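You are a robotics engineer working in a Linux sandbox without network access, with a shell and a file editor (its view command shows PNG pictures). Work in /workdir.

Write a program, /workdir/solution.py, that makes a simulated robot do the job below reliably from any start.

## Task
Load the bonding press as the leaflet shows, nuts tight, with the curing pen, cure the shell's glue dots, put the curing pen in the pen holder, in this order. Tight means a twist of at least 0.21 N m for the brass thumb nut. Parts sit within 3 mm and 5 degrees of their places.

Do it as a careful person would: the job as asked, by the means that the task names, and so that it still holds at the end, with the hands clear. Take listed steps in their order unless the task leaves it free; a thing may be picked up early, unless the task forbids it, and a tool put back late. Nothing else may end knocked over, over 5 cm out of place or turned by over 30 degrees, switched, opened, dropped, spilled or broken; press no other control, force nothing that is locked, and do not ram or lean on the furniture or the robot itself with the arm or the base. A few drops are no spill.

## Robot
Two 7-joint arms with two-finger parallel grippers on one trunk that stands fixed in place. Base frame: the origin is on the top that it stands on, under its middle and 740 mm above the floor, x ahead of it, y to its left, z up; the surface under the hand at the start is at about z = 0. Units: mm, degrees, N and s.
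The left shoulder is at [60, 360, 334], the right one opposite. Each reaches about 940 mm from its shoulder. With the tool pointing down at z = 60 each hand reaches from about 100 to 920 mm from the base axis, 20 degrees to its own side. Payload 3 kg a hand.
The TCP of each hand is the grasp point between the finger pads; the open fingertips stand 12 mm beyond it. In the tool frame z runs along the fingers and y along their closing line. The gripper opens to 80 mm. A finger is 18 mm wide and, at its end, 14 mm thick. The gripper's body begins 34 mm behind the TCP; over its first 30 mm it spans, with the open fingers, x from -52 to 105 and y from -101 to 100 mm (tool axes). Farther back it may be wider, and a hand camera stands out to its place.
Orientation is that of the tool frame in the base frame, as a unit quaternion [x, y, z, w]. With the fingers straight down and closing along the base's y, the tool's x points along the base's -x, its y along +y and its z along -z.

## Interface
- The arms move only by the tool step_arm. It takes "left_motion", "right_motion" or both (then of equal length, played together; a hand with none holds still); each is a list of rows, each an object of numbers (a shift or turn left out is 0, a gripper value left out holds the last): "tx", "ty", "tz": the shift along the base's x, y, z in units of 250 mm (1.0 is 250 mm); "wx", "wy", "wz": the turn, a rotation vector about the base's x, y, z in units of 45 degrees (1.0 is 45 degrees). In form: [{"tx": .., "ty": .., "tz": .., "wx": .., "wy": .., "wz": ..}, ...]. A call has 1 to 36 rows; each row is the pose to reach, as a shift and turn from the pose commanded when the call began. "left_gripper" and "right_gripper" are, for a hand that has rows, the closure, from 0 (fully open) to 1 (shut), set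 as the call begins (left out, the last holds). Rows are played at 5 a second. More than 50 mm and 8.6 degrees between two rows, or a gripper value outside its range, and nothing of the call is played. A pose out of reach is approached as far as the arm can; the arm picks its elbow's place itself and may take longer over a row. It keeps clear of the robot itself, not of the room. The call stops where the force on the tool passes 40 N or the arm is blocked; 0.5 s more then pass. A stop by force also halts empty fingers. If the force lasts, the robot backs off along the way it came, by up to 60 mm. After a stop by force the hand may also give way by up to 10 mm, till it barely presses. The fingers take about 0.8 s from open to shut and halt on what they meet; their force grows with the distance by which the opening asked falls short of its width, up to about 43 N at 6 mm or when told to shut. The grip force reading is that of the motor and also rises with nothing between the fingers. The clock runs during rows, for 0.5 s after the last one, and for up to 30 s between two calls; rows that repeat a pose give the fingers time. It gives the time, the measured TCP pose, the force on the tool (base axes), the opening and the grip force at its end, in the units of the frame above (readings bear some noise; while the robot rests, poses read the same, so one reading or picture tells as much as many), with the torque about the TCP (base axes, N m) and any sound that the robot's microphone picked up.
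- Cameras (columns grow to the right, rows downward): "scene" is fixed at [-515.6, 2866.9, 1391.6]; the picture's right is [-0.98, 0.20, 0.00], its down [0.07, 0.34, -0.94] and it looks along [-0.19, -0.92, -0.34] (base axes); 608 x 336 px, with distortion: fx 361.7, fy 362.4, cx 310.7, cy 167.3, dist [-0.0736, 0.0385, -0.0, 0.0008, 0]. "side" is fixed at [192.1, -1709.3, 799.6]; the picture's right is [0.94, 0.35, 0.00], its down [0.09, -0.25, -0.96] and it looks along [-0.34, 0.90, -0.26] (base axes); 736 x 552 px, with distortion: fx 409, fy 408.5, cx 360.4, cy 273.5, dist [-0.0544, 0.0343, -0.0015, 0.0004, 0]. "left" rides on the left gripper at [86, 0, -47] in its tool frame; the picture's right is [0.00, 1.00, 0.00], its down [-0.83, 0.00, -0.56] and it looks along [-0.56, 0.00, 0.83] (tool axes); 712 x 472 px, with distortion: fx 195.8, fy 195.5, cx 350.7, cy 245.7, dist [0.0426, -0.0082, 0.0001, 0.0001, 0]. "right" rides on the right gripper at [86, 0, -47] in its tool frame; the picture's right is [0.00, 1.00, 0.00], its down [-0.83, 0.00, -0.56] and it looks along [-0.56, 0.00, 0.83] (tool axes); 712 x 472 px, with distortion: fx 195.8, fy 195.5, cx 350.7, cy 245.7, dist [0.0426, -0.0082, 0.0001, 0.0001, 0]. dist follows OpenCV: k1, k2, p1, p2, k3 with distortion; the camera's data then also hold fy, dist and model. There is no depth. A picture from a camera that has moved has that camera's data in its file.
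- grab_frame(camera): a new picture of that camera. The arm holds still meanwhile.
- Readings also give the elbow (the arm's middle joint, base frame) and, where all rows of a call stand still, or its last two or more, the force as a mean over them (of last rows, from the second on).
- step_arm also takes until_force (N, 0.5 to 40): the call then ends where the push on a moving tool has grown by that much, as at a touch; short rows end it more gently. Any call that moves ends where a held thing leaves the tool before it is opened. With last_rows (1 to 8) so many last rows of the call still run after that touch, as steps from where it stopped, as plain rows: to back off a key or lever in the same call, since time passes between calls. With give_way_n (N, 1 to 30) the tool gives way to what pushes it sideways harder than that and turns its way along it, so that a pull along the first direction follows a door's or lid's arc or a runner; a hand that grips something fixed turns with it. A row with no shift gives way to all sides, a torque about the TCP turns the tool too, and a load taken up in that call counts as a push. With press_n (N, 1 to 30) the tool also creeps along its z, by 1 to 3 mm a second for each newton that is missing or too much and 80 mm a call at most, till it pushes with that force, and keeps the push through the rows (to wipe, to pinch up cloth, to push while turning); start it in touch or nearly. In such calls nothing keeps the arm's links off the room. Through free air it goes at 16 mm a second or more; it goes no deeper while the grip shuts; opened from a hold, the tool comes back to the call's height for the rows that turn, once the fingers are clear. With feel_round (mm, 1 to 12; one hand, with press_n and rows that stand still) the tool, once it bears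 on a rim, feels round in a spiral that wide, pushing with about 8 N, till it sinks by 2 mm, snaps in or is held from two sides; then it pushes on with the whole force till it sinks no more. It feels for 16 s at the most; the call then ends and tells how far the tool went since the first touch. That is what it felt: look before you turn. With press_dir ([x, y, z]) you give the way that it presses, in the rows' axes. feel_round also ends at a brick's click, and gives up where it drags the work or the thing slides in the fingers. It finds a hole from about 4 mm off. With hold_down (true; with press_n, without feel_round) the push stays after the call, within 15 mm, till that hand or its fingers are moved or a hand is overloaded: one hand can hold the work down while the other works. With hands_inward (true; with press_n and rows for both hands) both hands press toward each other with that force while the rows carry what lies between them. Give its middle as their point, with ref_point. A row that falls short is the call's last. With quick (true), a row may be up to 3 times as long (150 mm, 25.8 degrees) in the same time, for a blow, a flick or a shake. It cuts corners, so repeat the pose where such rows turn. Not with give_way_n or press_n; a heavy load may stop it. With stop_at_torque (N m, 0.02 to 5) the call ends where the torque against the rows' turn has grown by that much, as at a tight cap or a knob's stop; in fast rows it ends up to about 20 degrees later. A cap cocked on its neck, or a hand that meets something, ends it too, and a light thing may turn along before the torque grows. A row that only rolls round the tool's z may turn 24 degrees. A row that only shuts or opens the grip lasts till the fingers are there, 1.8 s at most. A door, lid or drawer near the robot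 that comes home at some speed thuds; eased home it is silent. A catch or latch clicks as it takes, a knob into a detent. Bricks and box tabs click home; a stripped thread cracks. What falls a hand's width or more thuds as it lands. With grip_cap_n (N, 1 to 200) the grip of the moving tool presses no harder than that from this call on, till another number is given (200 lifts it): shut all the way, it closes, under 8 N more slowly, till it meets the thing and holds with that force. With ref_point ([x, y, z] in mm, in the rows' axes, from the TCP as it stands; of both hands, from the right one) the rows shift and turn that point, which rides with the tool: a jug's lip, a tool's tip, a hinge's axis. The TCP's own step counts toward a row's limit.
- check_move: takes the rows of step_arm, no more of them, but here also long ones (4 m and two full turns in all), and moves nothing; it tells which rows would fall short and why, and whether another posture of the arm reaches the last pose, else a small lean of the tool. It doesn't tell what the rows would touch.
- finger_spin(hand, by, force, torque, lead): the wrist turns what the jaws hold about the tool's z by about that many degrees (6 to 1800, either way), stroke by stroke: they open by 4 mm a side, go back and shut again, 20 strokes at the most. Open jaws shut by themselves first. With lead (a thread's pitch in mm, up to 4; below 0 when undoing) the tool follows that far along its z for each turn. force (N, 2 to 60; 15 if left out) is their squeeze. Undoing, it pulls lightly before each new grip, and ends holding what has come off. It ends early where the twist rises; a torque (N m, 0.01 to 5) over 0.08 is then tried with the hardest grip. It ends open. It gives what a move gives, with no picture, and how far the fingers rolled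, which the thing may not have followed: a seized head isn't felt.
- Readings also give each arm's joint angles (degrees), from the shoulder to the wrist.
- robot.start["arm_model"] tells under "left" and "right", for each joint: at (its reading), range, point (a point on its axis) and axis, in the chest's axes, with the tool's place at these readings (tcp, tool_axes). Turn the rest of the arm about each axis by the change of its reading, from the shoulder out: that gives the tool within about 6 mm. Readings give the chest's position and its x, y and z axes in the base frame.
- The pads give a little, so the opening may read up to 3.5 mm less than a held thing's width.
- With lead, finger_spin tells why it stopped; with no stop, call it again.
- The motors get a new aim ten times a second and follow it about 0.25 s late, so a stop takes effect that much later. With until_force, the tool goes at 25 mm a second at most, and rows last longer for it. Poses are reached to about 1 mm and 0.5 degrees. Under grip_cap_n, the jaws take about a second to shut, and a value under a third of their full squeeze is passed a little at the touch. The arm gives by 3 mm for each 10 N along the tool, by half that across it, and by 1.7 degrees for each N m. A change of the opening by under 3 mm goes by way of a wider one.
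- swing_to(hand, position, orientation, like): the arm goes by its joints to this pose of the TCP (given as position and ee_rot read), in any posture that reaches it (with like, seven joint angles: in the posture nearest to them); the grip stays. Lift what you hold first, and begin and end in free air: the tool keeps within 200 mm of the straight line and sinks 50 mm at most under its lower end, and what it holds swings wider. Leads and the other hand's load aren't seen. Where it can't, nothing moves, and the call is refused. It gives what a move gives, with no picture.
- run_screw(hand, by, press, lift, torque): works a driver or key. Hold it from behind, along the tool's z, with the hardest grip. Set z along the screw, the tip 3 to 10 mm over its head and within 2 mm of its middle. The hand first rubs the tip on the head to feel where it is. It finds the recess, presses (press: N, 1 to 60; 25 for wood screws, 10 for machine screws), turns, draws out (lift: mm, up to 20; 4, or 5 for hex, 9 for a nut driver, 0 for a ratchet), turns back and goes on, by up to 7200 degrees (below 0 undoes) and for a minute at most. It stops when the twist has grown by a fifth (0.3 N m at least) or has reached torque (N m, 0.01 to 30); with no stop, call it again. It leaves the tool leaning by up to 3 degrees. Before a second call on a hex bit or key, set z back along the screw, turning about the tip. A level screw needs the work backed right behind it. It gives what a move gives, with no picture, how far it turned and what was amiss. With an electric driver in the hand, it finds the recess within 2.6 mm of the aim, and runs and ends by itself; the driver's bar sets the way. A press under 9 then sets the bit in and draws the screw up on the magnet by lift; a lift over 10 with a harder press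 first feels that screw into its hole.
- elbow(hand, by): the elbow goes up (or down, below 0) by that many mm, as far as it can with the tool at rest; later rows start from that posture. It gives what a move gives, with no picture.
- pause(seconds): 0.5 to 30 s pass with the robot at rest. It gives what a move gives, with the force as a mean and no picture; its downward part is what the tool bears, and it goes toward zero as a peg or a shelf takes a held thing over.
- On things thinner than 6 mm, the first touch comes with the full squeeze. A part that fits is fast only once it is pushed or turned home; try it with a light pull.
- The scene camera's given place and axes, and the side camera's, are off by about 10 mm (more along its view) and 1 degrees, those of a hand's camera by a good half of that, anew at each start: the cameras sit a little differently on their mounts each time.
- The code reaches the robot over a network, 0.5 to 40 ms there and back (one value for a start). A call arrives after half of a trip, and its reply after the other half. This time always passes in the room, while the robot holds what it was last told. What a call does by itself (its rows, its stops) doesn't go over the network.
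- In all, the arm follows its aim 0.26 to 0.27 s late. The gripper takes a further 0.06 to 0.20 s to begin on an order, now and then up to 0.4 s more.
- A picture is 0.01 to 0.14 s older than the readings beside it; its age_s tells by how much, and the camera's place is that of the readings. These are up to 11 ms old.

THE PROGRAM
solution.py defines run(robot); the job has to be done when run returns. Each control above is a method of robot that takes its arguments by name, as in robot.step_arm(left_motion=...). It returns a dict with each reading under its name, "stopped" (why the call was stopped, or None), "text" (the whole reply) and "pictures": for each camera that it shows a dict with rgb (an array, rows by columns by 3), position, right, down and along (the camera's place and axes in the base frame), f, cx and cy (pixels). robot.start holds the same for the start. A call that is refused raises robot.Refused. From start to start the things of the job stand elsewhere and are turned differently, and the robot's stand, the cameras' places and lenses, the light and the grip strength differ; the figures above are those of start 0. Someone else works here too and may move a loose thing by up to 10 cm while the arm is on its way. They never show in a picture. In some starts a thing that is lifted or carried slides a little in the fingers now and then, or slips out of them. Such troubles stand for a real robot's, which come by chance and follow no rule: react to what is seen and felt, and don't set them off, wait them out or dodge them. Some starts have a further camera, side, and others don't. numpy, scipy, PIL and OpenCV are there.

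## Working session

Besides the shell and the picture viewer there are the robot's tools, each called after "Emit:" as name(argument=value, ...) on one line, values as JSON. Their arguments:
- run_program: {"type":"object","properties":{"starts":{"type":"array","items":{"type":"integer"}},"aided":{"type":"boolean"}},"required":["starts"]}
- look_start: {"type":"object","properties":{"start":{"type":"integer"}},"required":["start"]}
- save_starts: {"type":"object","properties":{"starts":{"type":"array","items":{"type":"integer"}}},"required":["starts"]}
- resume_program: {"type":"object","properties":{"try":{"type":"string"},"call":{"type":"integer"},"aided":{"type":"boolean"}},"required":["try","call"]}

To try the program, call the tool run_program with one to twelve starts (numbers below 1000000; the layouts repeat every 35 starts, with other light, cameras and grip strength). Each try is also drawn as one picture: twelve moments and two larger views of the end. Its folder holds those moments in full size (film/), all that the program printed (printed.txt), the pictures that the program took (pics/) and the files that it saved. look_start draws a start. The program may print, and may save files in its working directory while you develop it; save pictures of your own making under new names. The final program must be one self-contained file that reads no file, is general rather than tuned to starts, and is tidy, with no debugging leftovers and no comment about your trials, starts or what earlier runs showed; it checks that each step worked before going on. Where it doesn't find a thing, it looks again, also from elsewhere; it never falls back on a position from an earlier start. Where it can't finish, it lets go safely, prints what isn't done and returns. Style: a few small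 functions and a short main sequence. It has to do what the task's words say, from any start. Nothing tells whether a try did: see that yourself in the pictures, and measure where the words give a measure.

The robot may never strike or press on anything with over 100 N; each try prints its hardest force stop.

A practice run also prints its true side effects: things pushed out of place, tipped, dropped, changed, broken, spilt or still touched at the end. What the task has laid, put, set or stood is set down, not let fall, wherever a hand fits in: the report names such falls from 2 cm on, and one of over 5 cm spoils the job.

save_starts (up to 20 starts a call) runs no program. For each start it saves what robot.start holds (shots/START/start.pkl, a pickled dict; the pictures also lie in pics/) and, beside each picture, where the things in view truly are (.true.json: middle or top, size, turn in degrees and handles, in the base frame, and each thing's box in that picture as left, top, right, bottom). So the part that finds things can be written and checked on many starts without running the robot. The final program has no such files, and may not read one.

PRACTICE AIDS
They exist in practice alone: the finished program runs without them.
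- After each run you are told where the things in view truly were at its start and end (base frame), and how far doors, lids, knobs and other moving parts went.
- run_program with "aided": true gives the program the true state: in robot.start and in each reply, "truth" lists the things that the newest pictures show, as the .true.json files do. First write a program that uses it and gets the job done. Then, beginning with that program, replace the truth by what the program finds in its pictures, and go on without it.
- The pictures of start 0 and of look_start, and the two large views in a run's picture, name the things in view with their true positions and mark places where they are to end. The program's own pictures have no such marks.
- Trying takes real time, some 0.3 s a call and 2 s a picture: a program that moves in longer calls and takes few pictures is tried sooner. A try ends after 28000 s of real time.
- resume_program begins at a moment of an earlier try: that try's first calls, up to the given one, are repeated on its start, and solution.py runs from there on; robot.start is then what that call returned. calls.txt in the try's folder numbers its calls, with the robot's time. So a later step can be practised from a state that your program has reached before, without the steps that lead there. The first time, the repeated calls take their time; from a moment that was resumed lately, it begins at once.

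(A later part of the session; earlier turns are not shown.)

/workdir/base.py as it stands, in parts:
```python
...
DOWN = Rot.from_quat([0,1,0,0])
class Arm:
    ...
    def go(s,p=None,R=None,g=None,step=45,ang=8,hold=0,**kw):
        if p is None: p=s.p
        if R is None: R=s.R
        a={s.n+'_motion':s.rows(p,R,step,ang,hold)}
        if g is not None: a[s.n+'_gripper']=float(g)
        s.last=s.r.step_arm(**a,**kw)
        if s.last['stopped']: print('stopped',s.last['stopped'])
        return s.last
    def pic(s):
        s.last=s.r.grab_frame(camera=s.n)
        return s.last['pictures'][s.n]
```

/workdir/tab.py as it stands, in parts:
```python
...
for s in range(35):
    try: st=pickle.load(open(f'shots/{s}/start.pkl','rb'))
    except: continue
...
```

```bash
cd /workdir; ls runs/004_start0 runs/004_start0/pics; cat runs/004_start0/calls.txt | head -40; cat > up.py <<'E'
import sys,cv2
# up.py in out scale [rot] [x0 y0 x1 y1]
im=cv2.imread(sys.argv[1]); s=float(sys.argv[3])
if len(sys.argv)>5:
    x0,y0,x1,y1=map(int,sys.argv[5:9]); im=im[y0:y1,x0:x1]
if len(sys.argv)>4 and sys.argv[4]=='1': im=im[::-1,::-1]
cv2.imwrite(sys.argv[2],cv2.resize(im,None,fx=s,fy=s,interpolation=cv2.INTER_CUBIC))
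E
mkdir -p v
```

```text
runs/004_start0:
calls.txt
film
film.png
pics
printed.txt
solution.py

runs/004_start0/pics:
000_left.json
000_left.png
000_right.json
000_right.png
000_scene.json
000_scene.png
000_side.json
000_side.png
003_right.json
003_right.png
005_right.json
005_right.png
008_right.json
008_right.png
010_right.json
010_right.png
012_right.json
012_right.png
015_right.json
015_right.png
017_right.json
017_right.png
019_right.json
019_right.png
021_right.json
021_right.png
024_right.json
024_right.png
026_right.json
026_right.png
029_right.json
029_right.png
1 1.5 s step_arm
2 3.4 s step_arm
3 3.4 s grab_frame
4 5.0 s step_arm
5 5.0 s grab_frame
6 6.2 s step_arm
7 6.2 s grab_frame
8 7.4 s step_arm
9 7.4 s grab_frame
10 8.8 s step_arm
11 8.8 s grab_frame
12 10.8 s step_arm
13 10.8 s grab_frame
14 12.0 s step_arm
15 12.0 s grab_frame
16 13.2 s step_arm
17 13.2 s grab_frame
18 14.2 s step_arm
19 14.2 s grab_frame
20 16.1 s step_arm
21 16.1 s grab_frame
22 17.9 s step_arm
23 17.9 s grab_frame
24 19.8 s step_arm
25 20.7 s step_arm
26 20.8 s grab_frame
```

```bash
cd /workdir; P=runs/004_start0/pics; python3 up.py $P/003_right.png v/a.png 3 1 120 80 600 400; python3 up.py $P/024_right.png v/b.png 2 1
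```

```text
(no output)
```

View /workdir/v/a.png

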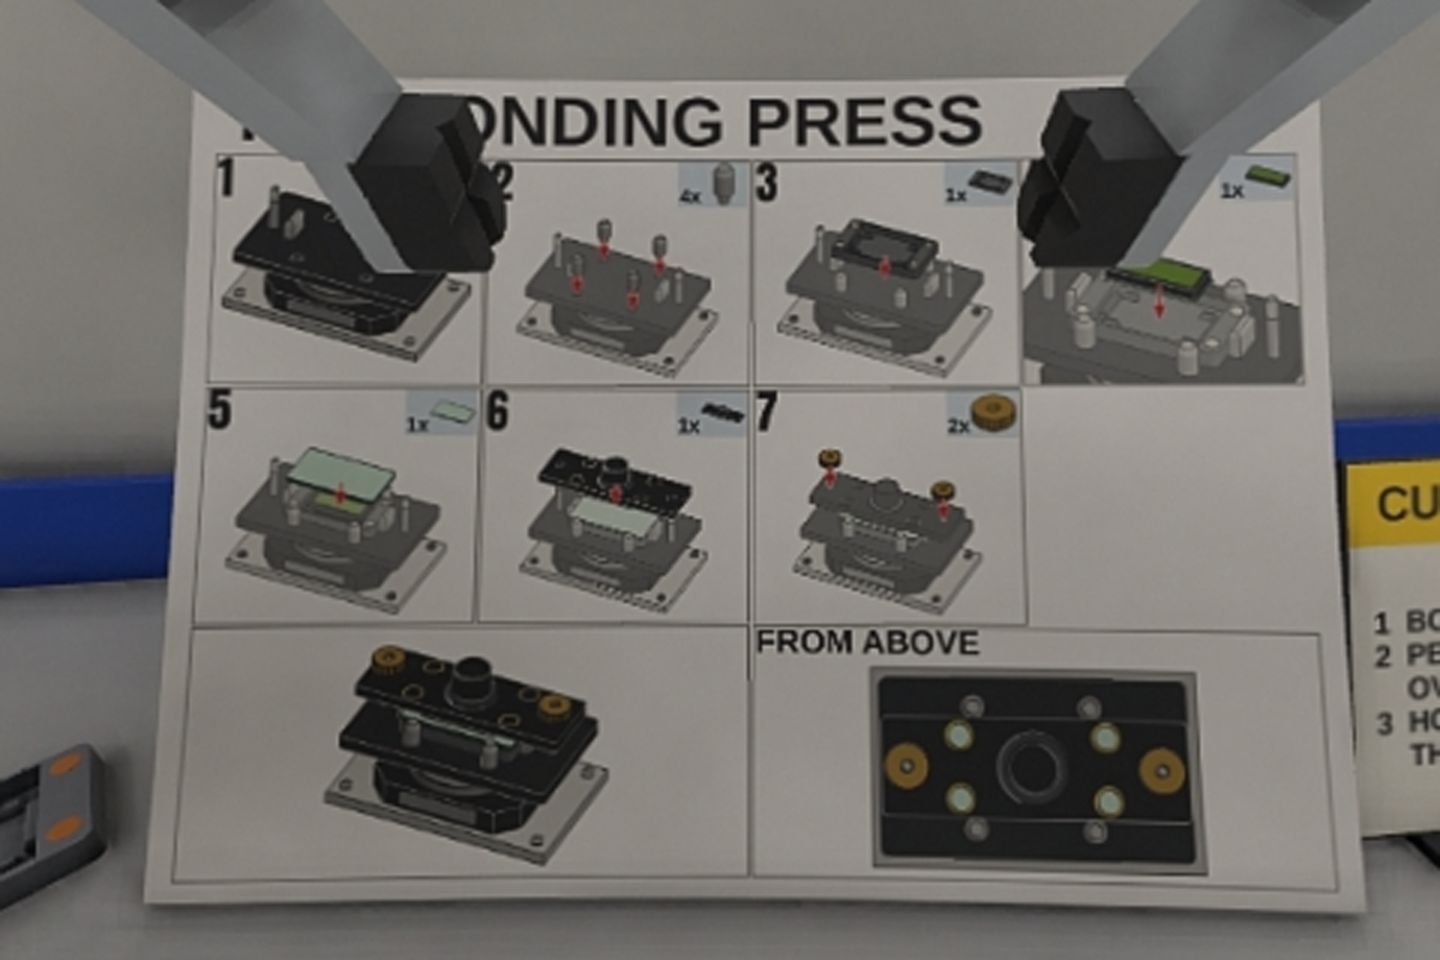

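View /workdir/v/b.png

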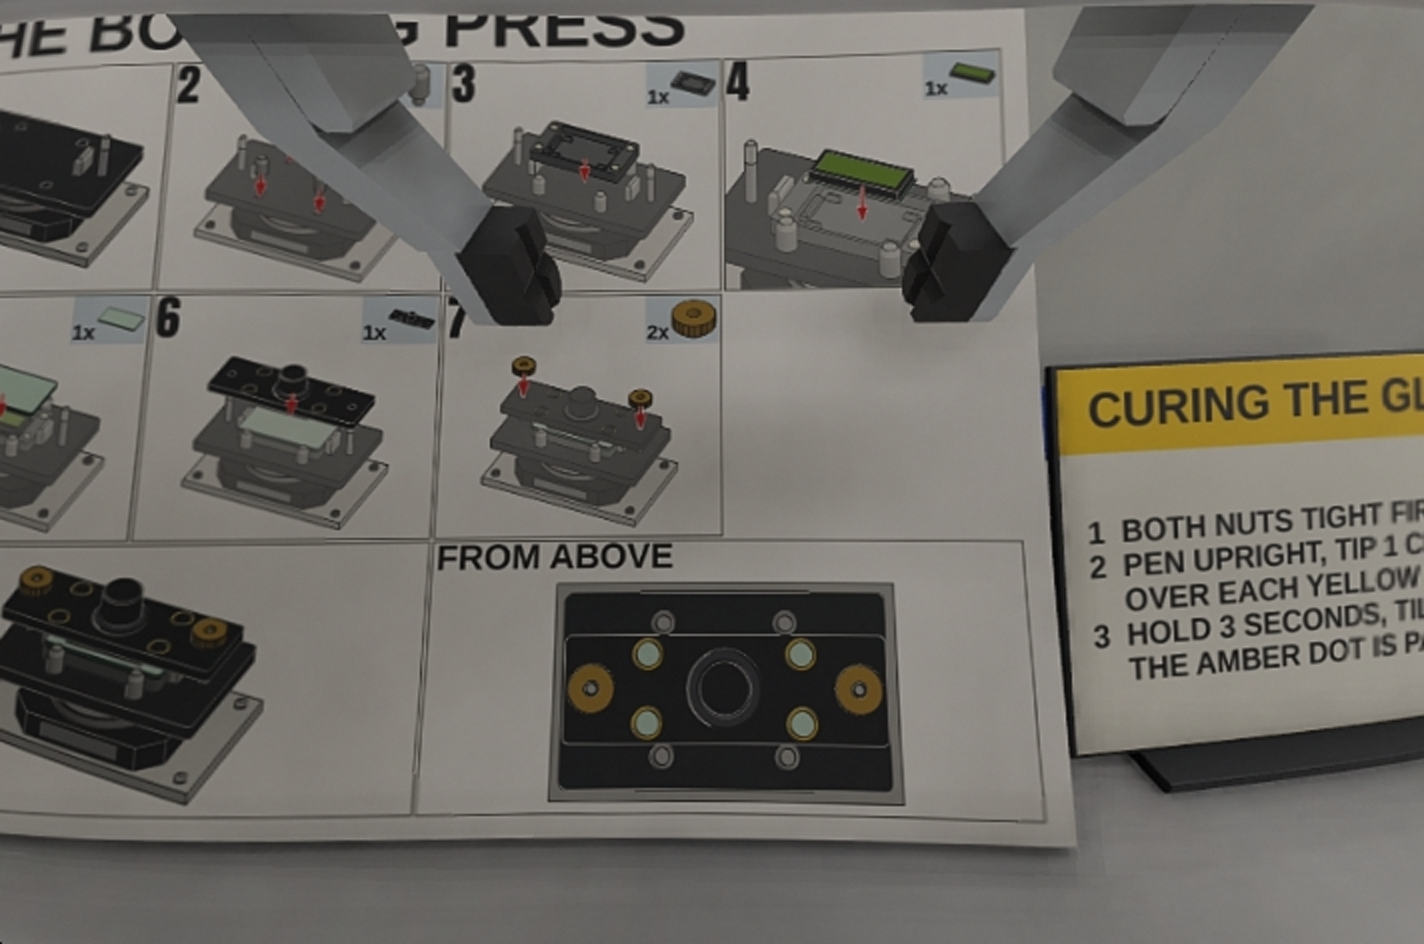

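```bash
cd /workdir; P=runs/004_start0/pics; python3 up.py $P/026_right.png v/a.png 1.5 1; python3 - <<'E'
import cv2,numpy as np
P='runs/004_start0/pics/'
ims=[cv2.imread(P+f'{n}_right.png')[::-1,::-1] for n in ('015','017','019','021')]
cv2.imwrite('v/b.png',np.vstack([np.hstack(ims[:2]),np.hstack(ims[2:])]))
E
```

```text
(no output)
```

View /workdir/v/a.png

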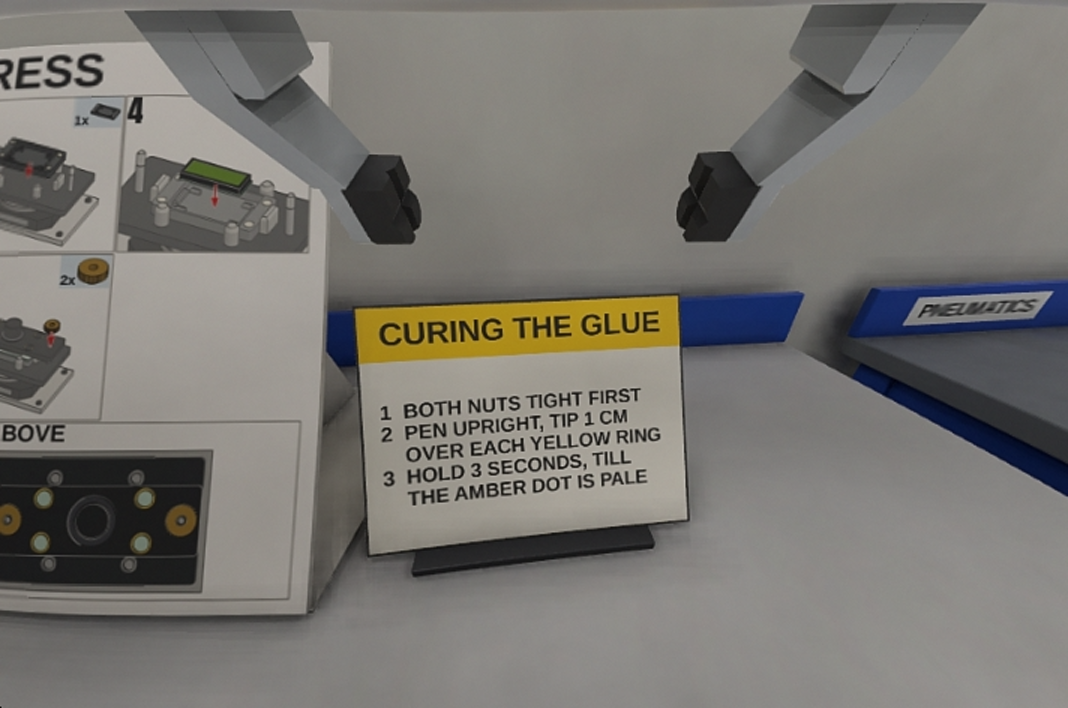

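View /workdir/v/b.png

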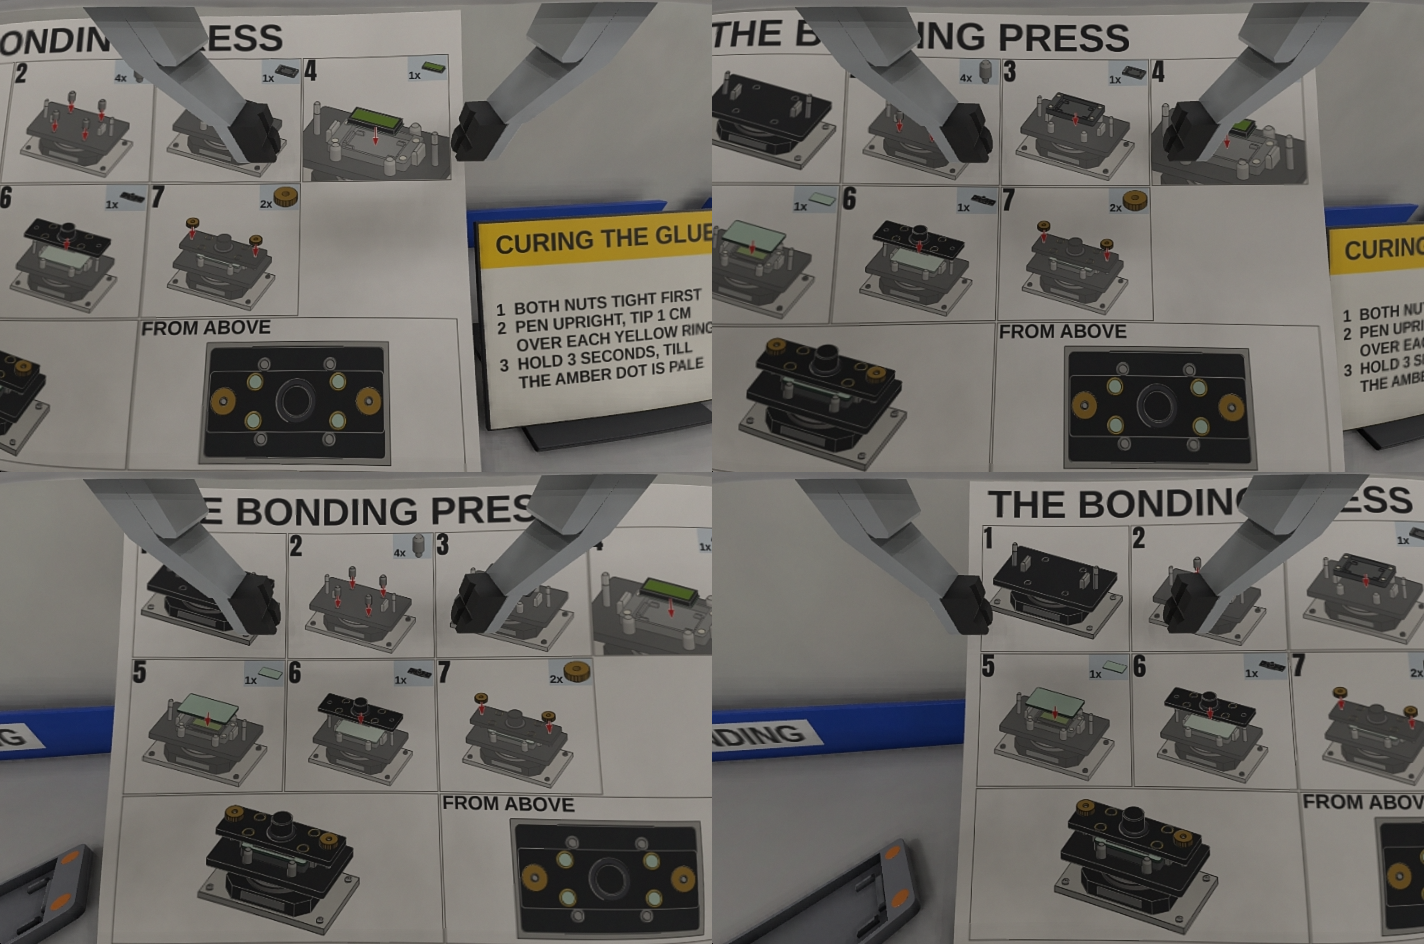

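View /workdir/runs/004_start0/film.png

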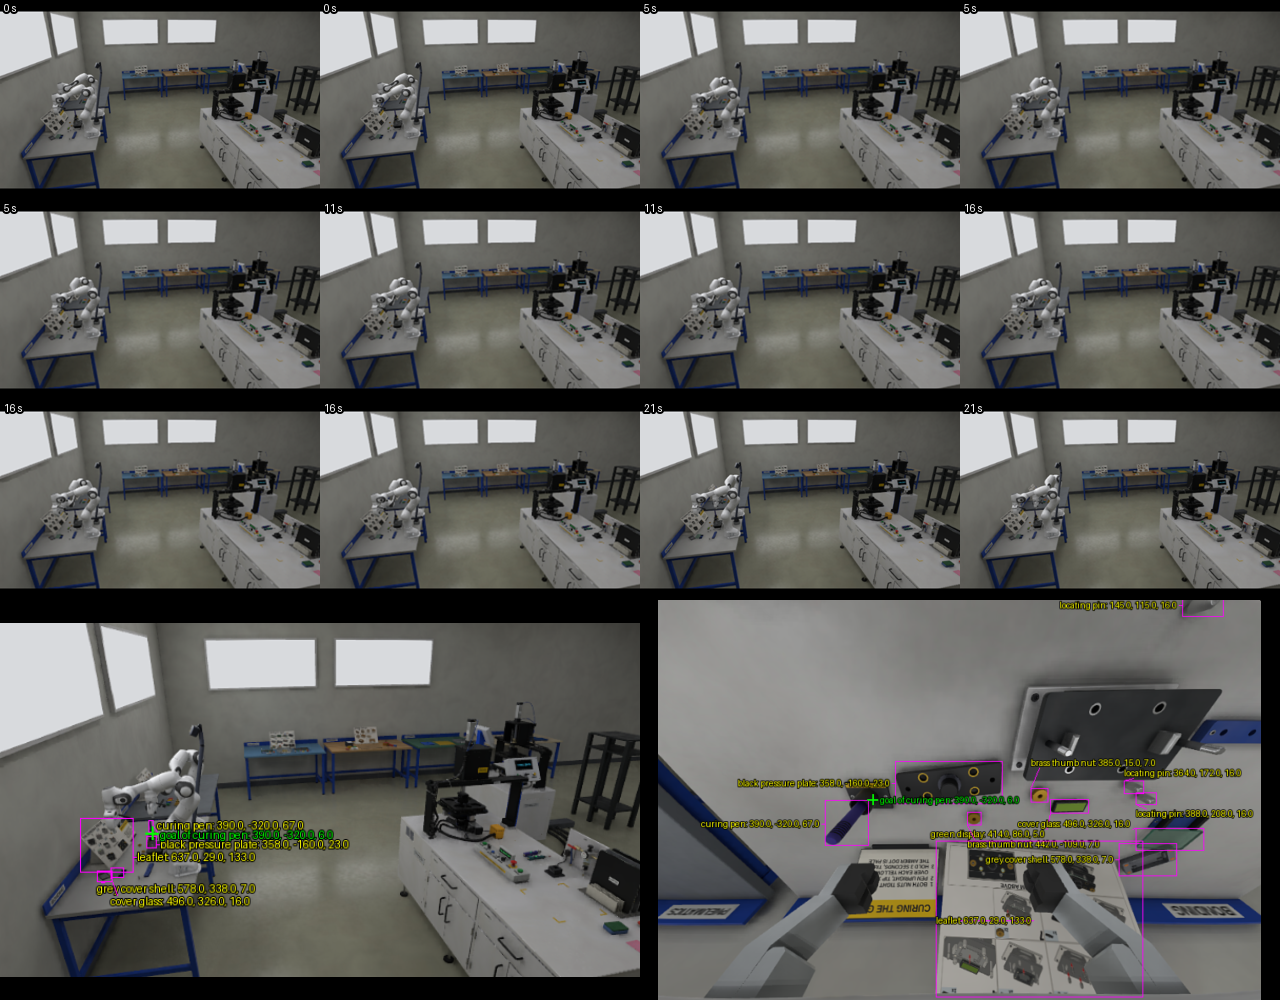

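```bash
cd /workdir; sed -i 's/        s.last=s.r.grab_frame(camera=s.n)/        return s.r.grab_frame(camera=s.n)["pictures"][s.n]/; /return s.last\[.pictures.\]\[s.n\]/d' base.py
cat base.py > solution.py; cat >> solution.py <<'E'
def run(robot):
    L=Arm(robot,'left'); Rr=Arm(robot,'right')
    log=[]
    def look(A,tgt,d,yaw=0,pitch=56,tag=''):
        R=Rot.from_euler('z',yaw,degrees=True)*Rot.from_euler('y',pitch-56,degrees=True)*DOWN
        al=R.apply([-0.56,0,0.83]); cam=np.array(tgt)-al*d
        A.go(cam-R.apply([86,0,-47]),R,hold=2); p=A.pic(); log.append((tag,p,A.last)); print(tag,A.p,A.F)
    def over(A,p,yaw=0,tag=''):
        A.go(p,Rot.from_euler('z',yaw,degrees=True)*DOWN,hold=2); p=A.pic(); log.append((tag,p,A.last)); print(tag,A.p,A.F)
    Rr.go([450,-350,350],DOWN)
    over(L,[300,200,300],tag='hi')
    over(L,[300,80,220],tag='p1')
    over(L,[270,80,160],tag='p2')
    over(L,[270,10,160],tag='p3')
    over(L,[270,150,160],tag='p4')
    over(L,[330,80,160],tag='p5')
    over(L,[270,150,170],yaw=-90,tag='p6')
    over(L,[270,230,150],yaw=-90,tag='p7')
    over(L,[350,300,200],tag='rack')
    over(L,[316,431,120],tag='x')
    over(L,[316,431,50],tag='pin')
    over(L,[316,431,150],tag='x')
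    over(L,[496,326,150],tag='x')
    over(L,[496,326,60],tag='glass')
    over(L,[496,326,60],yaw=70,tag='glass2')
    over(L,[540,370,150],yaw=39,tag='x')
    over(L,[578,338,50],yaw=39,tag='shell')
    over(L,[578,338,150],yaw=39,tag='x')
    over(L,[450,400,300],tag='x')
    over(Rr,[380,-160,200],tag='x')
    over(Rr,[380,-160,80],tag='plate')
    over(Rr,[442,-109,80],tag='x')
    over(Rr,[442,-109,35],tag='nut')
    over(Rr,[442,-109,200],tag='x')
    over(Rr,[400,-320,200],tag='pen')
    over(Rr,[340,-320,170],tag='pen2')
    pickle.dump(log,open('log.pkl','wb'))
E
```

```text
(no output)
```

Emit:
run_program(starts=[0], aided=true)

```text
start 0: the program ran to its end; ended at 48 s after 53 calls; force stops 0; side effects: none; picture: runs/005_start0/film.png
truly, at the start (base frame, mm): locating pin middle [364.0, 172.0, 16.0], turned -74.0 degrees; locating pin middle [388.0, 208.0, 16.0], turned 126.0 degrees; locating pin middle [316.0, 431.0, 16.0], turned 7.0 degrees; grey cover shell middle [578.0, 338.0, 7.0], turned 129.0 degrees; green display middle [414.0, 86.0, 5.0], turned 92.0 degrees; cover glass middle [496.0, 326.0, 16.0], turned -93.0 degrees; black pressure plate middle [358.0, -160.0, 23.0], turned -83.0 degrees; brass thumb nut middle [442.0, -109.0, 7.0], turned 150.0 degrees; brass thumb nut middle [385.0, 15.0, 7.0], turned -2.0 degrees; curing pen middle [390.0, -320.0, 67.0], turned -90.0 degrees; pen holder top [390.0, -320.0, 6.0], turned -90.0 degrees; leaflet middle [637.0, 29.0, 133.0], turned -96.0 degrees
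truly, at the end (base frame, mm): locating pin middle [364.0, 172.0, 16.0], turned -74.0 degrees; locating pin middle [388.0, 208.0, 16.0], turned 126.0 degrees; locating pin middle [316.0, 431.0, 16.0], turned 7.0 degrees; grey cover shell middle [578.0, 338.0, 7.0], turned 129.0 degrees; green display middle [414.0, 86.0, 5.0], turned 92.0 degrees; cover glass middle [496.0, 326.0, 16.0], turned -93.0 degrees; black pressure plate middle [358.0, -160.0, 23.0], turned -83.0 degrees; brass thumb nut middle [442.0, -109.0, 7.0], turned 150.0 degrees; brass thumb nut middle [385.0, 15.0, 7.0], turned -2.0 degrees; curing pen middle [390.0, -320.0, 67.0], turned -90.0 degrees; pen holder top [390.0, -320.0, 6.0], turned -90.0 degrees
hi [299.8 200.3 299.9] [-0.3 -0.4 -0.7]
p1 [299.5  80.6 220.8] [ 0.  -0.4 -0.3]
p2 [269.6  81.2 160.5] [-0.4  1.3  0.9]
p3 [272.2   8.6 159.3] [-0.7  0.8 -0.3]
p4 [268.9 150.5 158.9] [ 0.  -0.7  0. ]
p5 [329.9  78.  160.6] [-0.1 -0.2  0. ]
p6 [270.  151.5 170.7] [0.1 0.5 1. ]
p7 [270.2 213.8 154.9] [0.4 1.6 0. ]
rack [334.6 280.7 188.7] [-0.3  0.8  0.5]
x [325.1 349.7 156. ] [ 0.5 -0.4  0.5]
pin [325.2 350.  155.7] [ 1.1  0.2 -0.4]
x [325.2 350.  155.7] [-0.2  0.6  0.3]
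x [496.  322.4 152. ] [-0.3  0.  -0.3]
glass [495.5 329.3  60. ] [ 0.6 -0.7  0.9]
glass2 [496.2 325.2  60.7] [0.8 0.1 0.8]
x [540.1 371.6 149.2] [ 0.2 -0.3 -0.1]
shell [577.5 336.3  49.7] [ 0.2  0.  -1. ]
x [578.6 338.2 152.7] [-0.6  0.2  0.2]
x [449.6 399.6 299. ] [-0.7  0.3  0. ]
x [ 380.5 -161.2  198.9] [ 0.8 -0.8  0.4]
plate [ 379.4 -158.1   80.7] [-0.4  0.5 -0.1]
x [ 441.8 -108.9   80.3] [ 0.1 -0.9  0.8]
nut [ 442.7 -109.3   33.5] [ 0.  -0.3  0.4]
x [ 442.5 -109.7  202.2] [ 0.1  0.6 -0.8]
pen [ 398.  -321.3  201.1] [0.3 0.  0. ]
pen2 [ 339.3 -320.1  169.4] [ 0.5  0.5 -0.3]
```

```bash
cd /workdir; ls runs/005_start0; python3 - <<'E'
import pickle,cv2,numpy as np
log=pickle.load(open('runs/005_start0/log.pkl','rb'))
d={t:p['rgb'][:,:,::-1] for t,p,r in log}
def m(names,out):
    ims=[d[n] for n in names]
    cv2.imwrite(out,np.vstack([np.hstack(ims[i:i+2]) for i in range(0,len(ims),2)]))
m(['hi','p2','p5','p7'],'v/a.png'); m(['glass','glass2','shell','plate'],'v/b.png'); m(['nut','pen','pen2','pin'],'v/c.png')
for t,p,r in log:
    if t in('p7','rack','pin'): print(r['text'])
E
```

```text
calls.txt
film
film.png
log.pkl
pics
printed.txt
solution.py
clock: 17.3
left_position: [270.2, 213.8, 154.9]
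left_ee_rot: [0.708, 0.707, 0.0, -0.002]
left_wrist_force: [0.4, 1.6, 0.0]
left_torque: [0.0, 0.01, 0.02]
left_grip_width: 79.9
left_finger_force: 0.0
left_joint angles: [-22.1, -98.7, 84.6, 173.7, 85.3, 99.4, -105.8]
left_elbow: [-196.9, 164.7, 292.1]
left hand out of reach, approached as far as the arm can: row 2 (row 2: joint 2, 4 at its end (1 is at the shoulder); short by 17.0 mm and 0.0 degrees)
right_position: [450.6, -348.7, 350.1]
right_ee_rot: [0.0, 1.0, 0.0, 0.0]
right_wrist_force: [-0.3, -0.4, 0.0]
right_torque: [0.02, 0.05, 0.0]
right_grip_width: 79.9
right_finger_force: 0.0
right_joint angles: [4.8, -28.6, -2.8, 144.5, -1.5, 64.0, 2.9]
right_elbow: [-20.5, -371.0, 649.6]
left joints allow a turn about the tool's z of: [100.0, -220.0]
chest position: [0.2, -0.2, 334.1]
chest axes: [[1.0, 0.0, 0.0], [0.0, 1.0, 0.0], [0.0, 0.0, 1.0]]
clock: 19.9
left_position: [334.6, 280.7, 188.7]
left_ee_rot: [0.16, 0.987, 0.0, -0.002]
left_wrist_force: [-0.3, 0.8, 0.5]
left_torque: [-0.01, 0.0, 0.03]
left_grip_width: 79.9
left_finger_force: 0.1
left_joint angles: [-43.9, -78.3, 72.6, 168.1, 70.5, 82.2, -50.9]
left_elbow: [-109.2, 88.7, 423.4]
left hand out of reach, approached as far as the arm can: row 10 (row 10: the arm would meet the robot's body; short by 5.0 mm and 4.0 degrees)
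right_position: [450.6, -348.7, 350.1]
right_ee_rot: [0.0, 1.0, 0.0, 0.0]
right_wrist_force: [-0.1, 0.4, -0.1]
right_torque: [0.02, -0.01, 0.04]
right_grip_width: 79.9
right_finger_force: 0.0
right_joint angles: [4.8, -28.6, -2.8, 144.5, -1.5, 64.0, 2.9]
right_elbow: [-20.5, -371.0, 649.6]
left joints allow a turn about the tool's z of: [190.0, 0.0]
chest position: [0.2, -0.2, 334.1]
chest axes: [[1.0, 0.0, 0.0], [0.0, 1.0, 0.0], [0.0, 0.0, 1.0]]
clock: 21.9
left_position: [325.2, 350.0, 155.7]
left_ee_rot: [0.088, 0.996, -0.001, 0.0]
left_wrist_force: [1.1, 0.2, -0.4]
left_torque: [0.01, 0.02, -0.02]
left_grip_width: 79.9
left_finger_force: 0.1
left_joint angles: [-49.0, -62.4, 72.6, 173.8, 69.7, 64.5, -52.5]
left_elbow: [-58.1, 107.4, 505.0]
left hand out of reach, approached as far as the arm can: row 1 (row 1: the arm would meet the robot's body; short by 45.0 mm and 3.0 degrees)
right_position: [450.7, -348.7, 350.1]
right_ee_rot: [0.0, 1.0, 0.0, 0.0]
right_wrist_force: [-0.4, -0.3, 0.8]
right_torque: [-0.01, 0.05, -0.01]
right_grip_width: 79.9
right_finger_force: 0.2
right_joint angles: [4.8, -28.6, -2.8, 144.5, -1.5, 64.0, 2.9]
right_elbow: [-20.5, -371.0, 649.6]
left joints allow a turn about the tool's z of: [150.0, 0.0]
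chest position: [0.2, -0.2, 334.1]
chest axes: [[1.0, 0.0, 0.0], [0.0, 1.0, 0.0], [0.0, 0.0, 1.0]]
```

View /workdir/v/a.png

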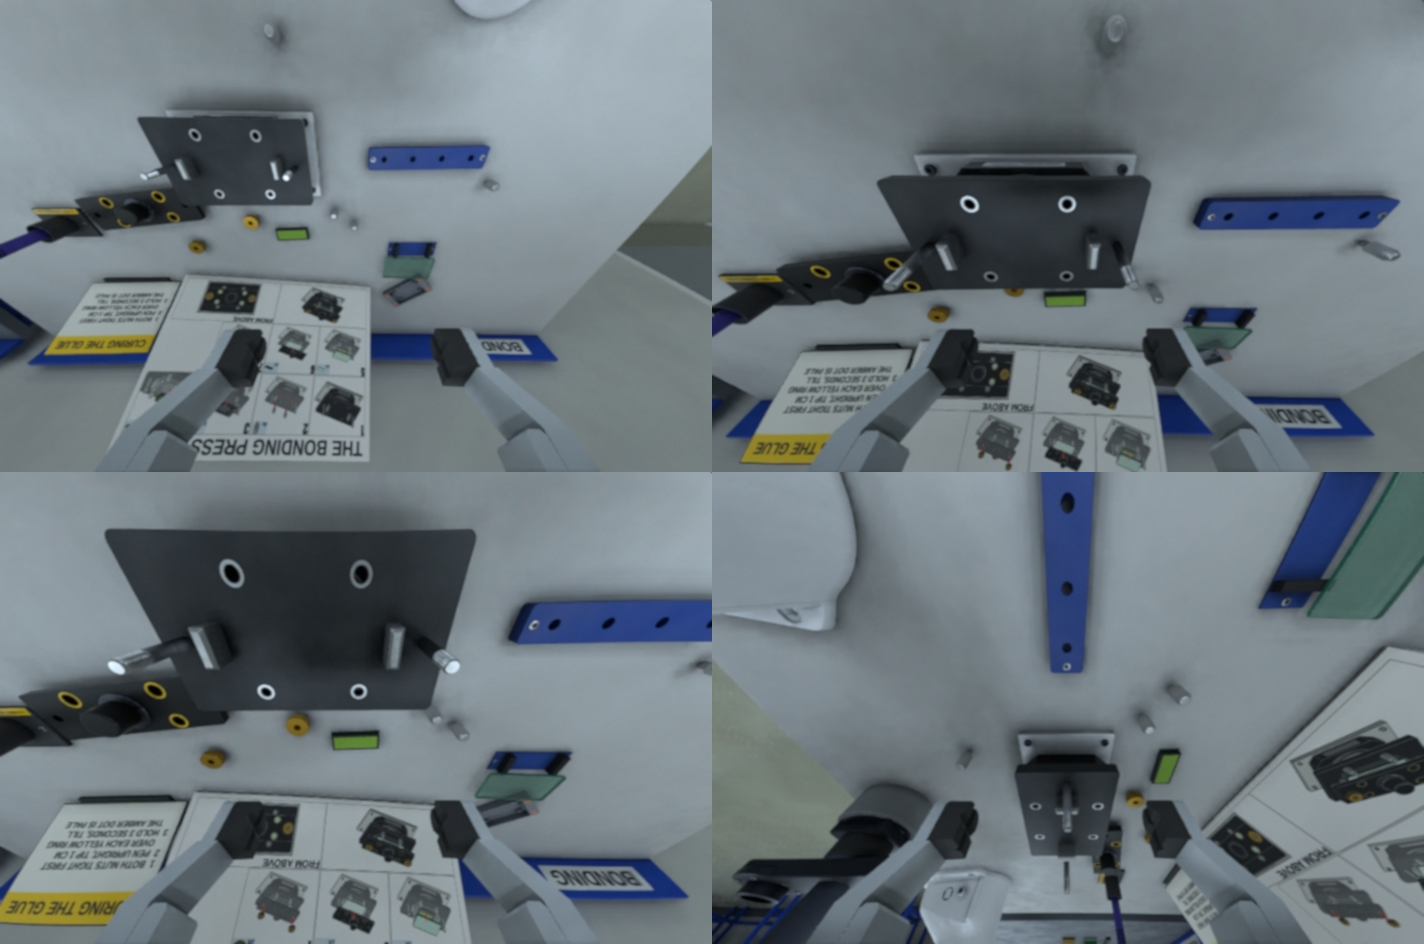

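View /workdir/v/b.png

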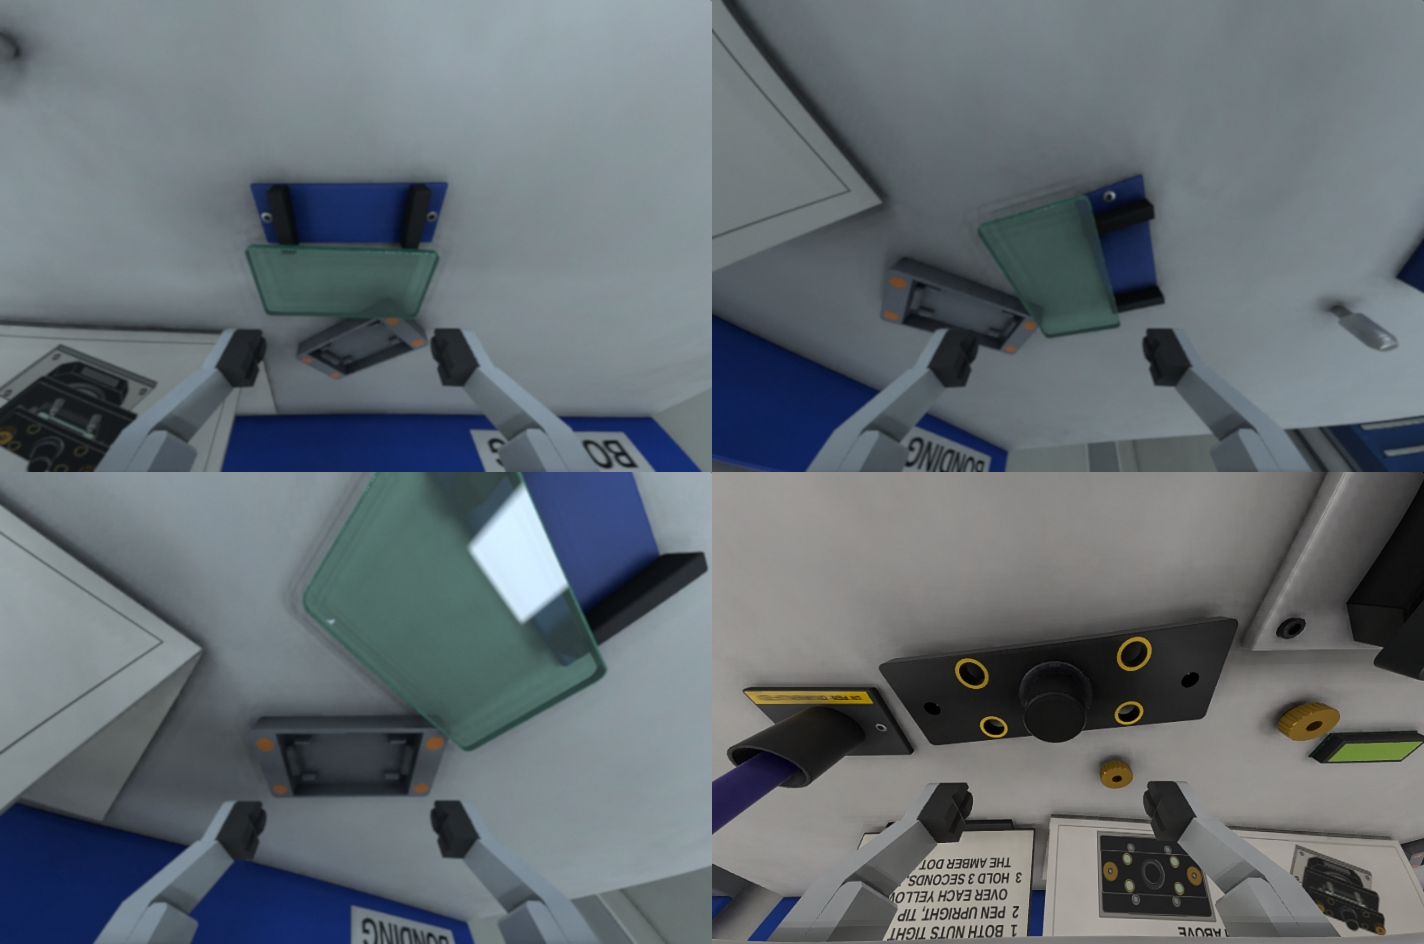

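View /workdir/v/c.png

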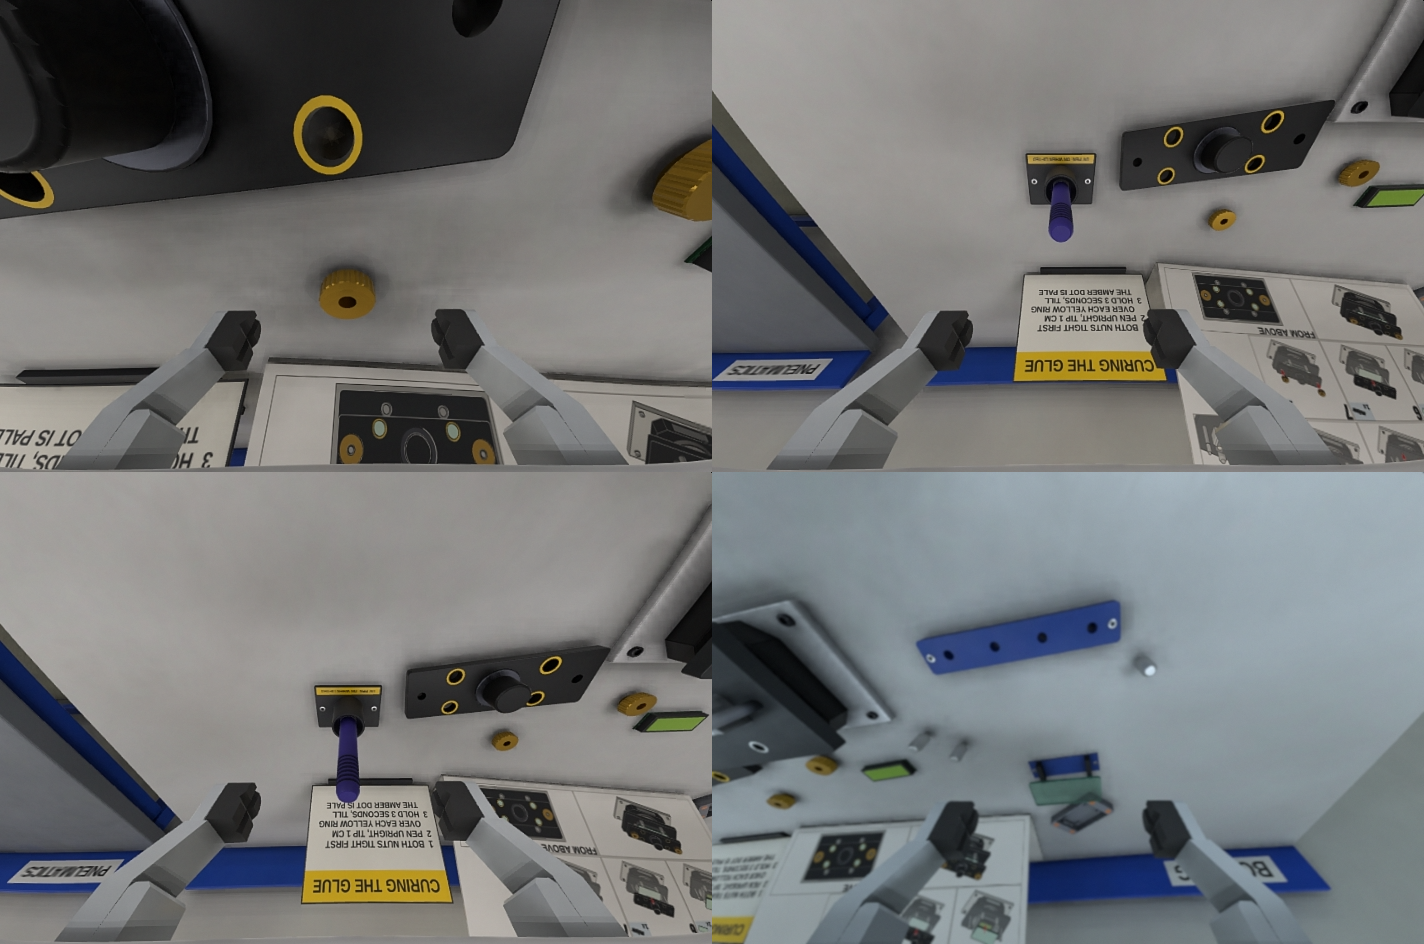

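```bash
cd /workdir; python3 - <<'E'
import cv2,numpy as np
ims=[cv2.imread(f'shots/{s}/pics/000_left.png')[:260,60:660] for s in range(35)]
ims=[cv2.resize(i,None,fx=.6,fy=.6,interpolation=cv2.INTER_AREA) for i in ims]
for s,i in enumerate(ims): cv2.putText(i,str(s),(2,14),0,.5,(0,0,255),1)
cv2.imwrite('v/a.png',np.vstack([np.hstack(ims[i:i+5]) for i in range(0,35,5)]))
import pickle
for s in range(0,35,3):
    st=pickle.load(open(f'shots/{s}/start.pkl','rb'))
    p=st['pictures']['left'];q=st['pictures']['right']
    print(s,p['rgb'].shape,p['f'],p['fy'],p['cx'],p['cy'],p['dist'],q['f'],np.round(p['position']-st['left_position'],1),p['along'],st['chest position'],st['left_grip_width'],st['pictures']['scene']['position'],st['pictures']['scene']['f'])
E
```

```text
0 (472, 712, 3) 195.8 195.5 350.7 245.7 [ 0.0426 -0.0082  0.0001  0.0001  0.    ] 195.8 [-86.8  -0.1  46.7] [ 5.608e-01 -4.000e-04 -8.279e-01] [0.2, -0.2, 334.1] 79.9 [-515.6 2866.9 1391.6] 361.7
3 (472, 712, 3) 195.8 195.5 350.7 245.7 [ 0.0426 -0.0082  0.0001  0.0001  0.    ] 195.8 [-85.6  -0.6  46.7] [ 5.629e-01 -6.000e-04 -8.265e-01] [0.0, -0.0, 333.9] 80.3 [  625.4 -2006.4   889.2] 397.6
6 (472, 712, 3) 195.8 195.5 350.7 245.7 [ 0.0426 -0.0082  0.0001  0.0001  0.    ] 195.8 [-86.3   0.   47. ] [ 5.624e-01  2.000e-04 -8.268e-01] [-0.1, 0.1, 334.0] 79.8 [ -420.7 -2689.2  1315.9] 415.2
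9 (472, 712, 3) 195.8 195.5 350.7 245.7 [ 0.0426 -0.0082  0.0001  0.0001  0.    ] 195.8 [-85.7   0.7  46.7] [ 0.5622 -0.     -0.827 ] [-0.0, 0.1, 334.1] 80.0 [-768.  2827.8 1596. ] 353.5
12 (472, 712, 3) 195.8 195.5 350.7 245.7 [ 0.0426 -0.0082  0.0001  0.0001  0.    ] 195.8 [-85.4  -0.4  46.9] [ 0.5619 -0.0024 -0.8272] [0.0, -0.1, 334.0] 79.9 [-95.6  15.4 876.7] 283.6
15 (472, 712, 3) 195.8 195.5 350.7 245.7 [ 0.0426 -0.0082  0.0001  0.0001  0.    ] 195.8 [-85.2   0.2  46.4] [ 5.627e-01  1.000e-04 -8.266e-01] [0.0, 0.1, 333.9] 79.8 [ -754.3 -2317.4  1441. ] 352.8
18 (472, 712, 3) 195.8 195.5 350.7 245.7 [ 0.0426 -0.0082  0.0001  0.0001  0.    ] 195.8 [-85.4  -0.6  46.6] [ 0.5625 -0.0009 -0.8268] [0.1, 0.1, 334.0] 80.0 [  253.1 -1247.8  1540.5] 224.6
21 (472, 712, 3) 195.8 195.5 350.7 245.7 [ 0.0426 -0.0082  0.0001  0.0001  0.    ] 195.8 [-85.9   0.5  47. ] [ 5.623e-01  7.000e-04 -8.269e-01] [-0.0, -0.1, 333.9] 79.9 [-9.600e+01  2.000e-01  8.749e+02] 228.5
24 (472, 712, 3) 195.8 195.5 350.7 245.7 [ 0.0426 -0.0082  0.0001  0.0001  0.    ] 195.8 [-85.9   0.4  46.7] [ 0.5631  0.0014 -0.8264] [0.1, 0.0, 333.9] 79.8 [ -606.3 -2974.9  1385.9] 419.1
27 (472, 712, 3) 195.8 195.5 350.7 245.7 [ 0.0426 -0.0082  0.0001  0.0001  0.    ] 195.8 [-86.    0.7  47.1] [ 0.5627 -0.0014 -0.8266] [0.0, -0.1, 334.1] 79.9 [  -57.8 -1643.7  1527.3] 278.9
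30 (472, 712, 3) 195.8 195.5 350.7 245.7 [ 0.0426 -0.0082  0.0001  0.0001  0.    ] 195.8 [-86.1   0.6  46.8] [ 0.5634  0.0016 -0.8261] [-0.0, 0.0, 334.1] 79.9 [  377.1 -1777.7   894.6] 320.8
33 (472, 712, 3) 195.8 195.5 350.7 245.7 [ 0.0426 -0.0082  0.0001  0.0001  0.    ] 195.8 [-86.    0.1  46.8] [ 0.5628  0.001  -0.8266] [-0.0, -0.0, 334.0] 80.0 [-2363.4  1697.8  1534.7] 249.3
```

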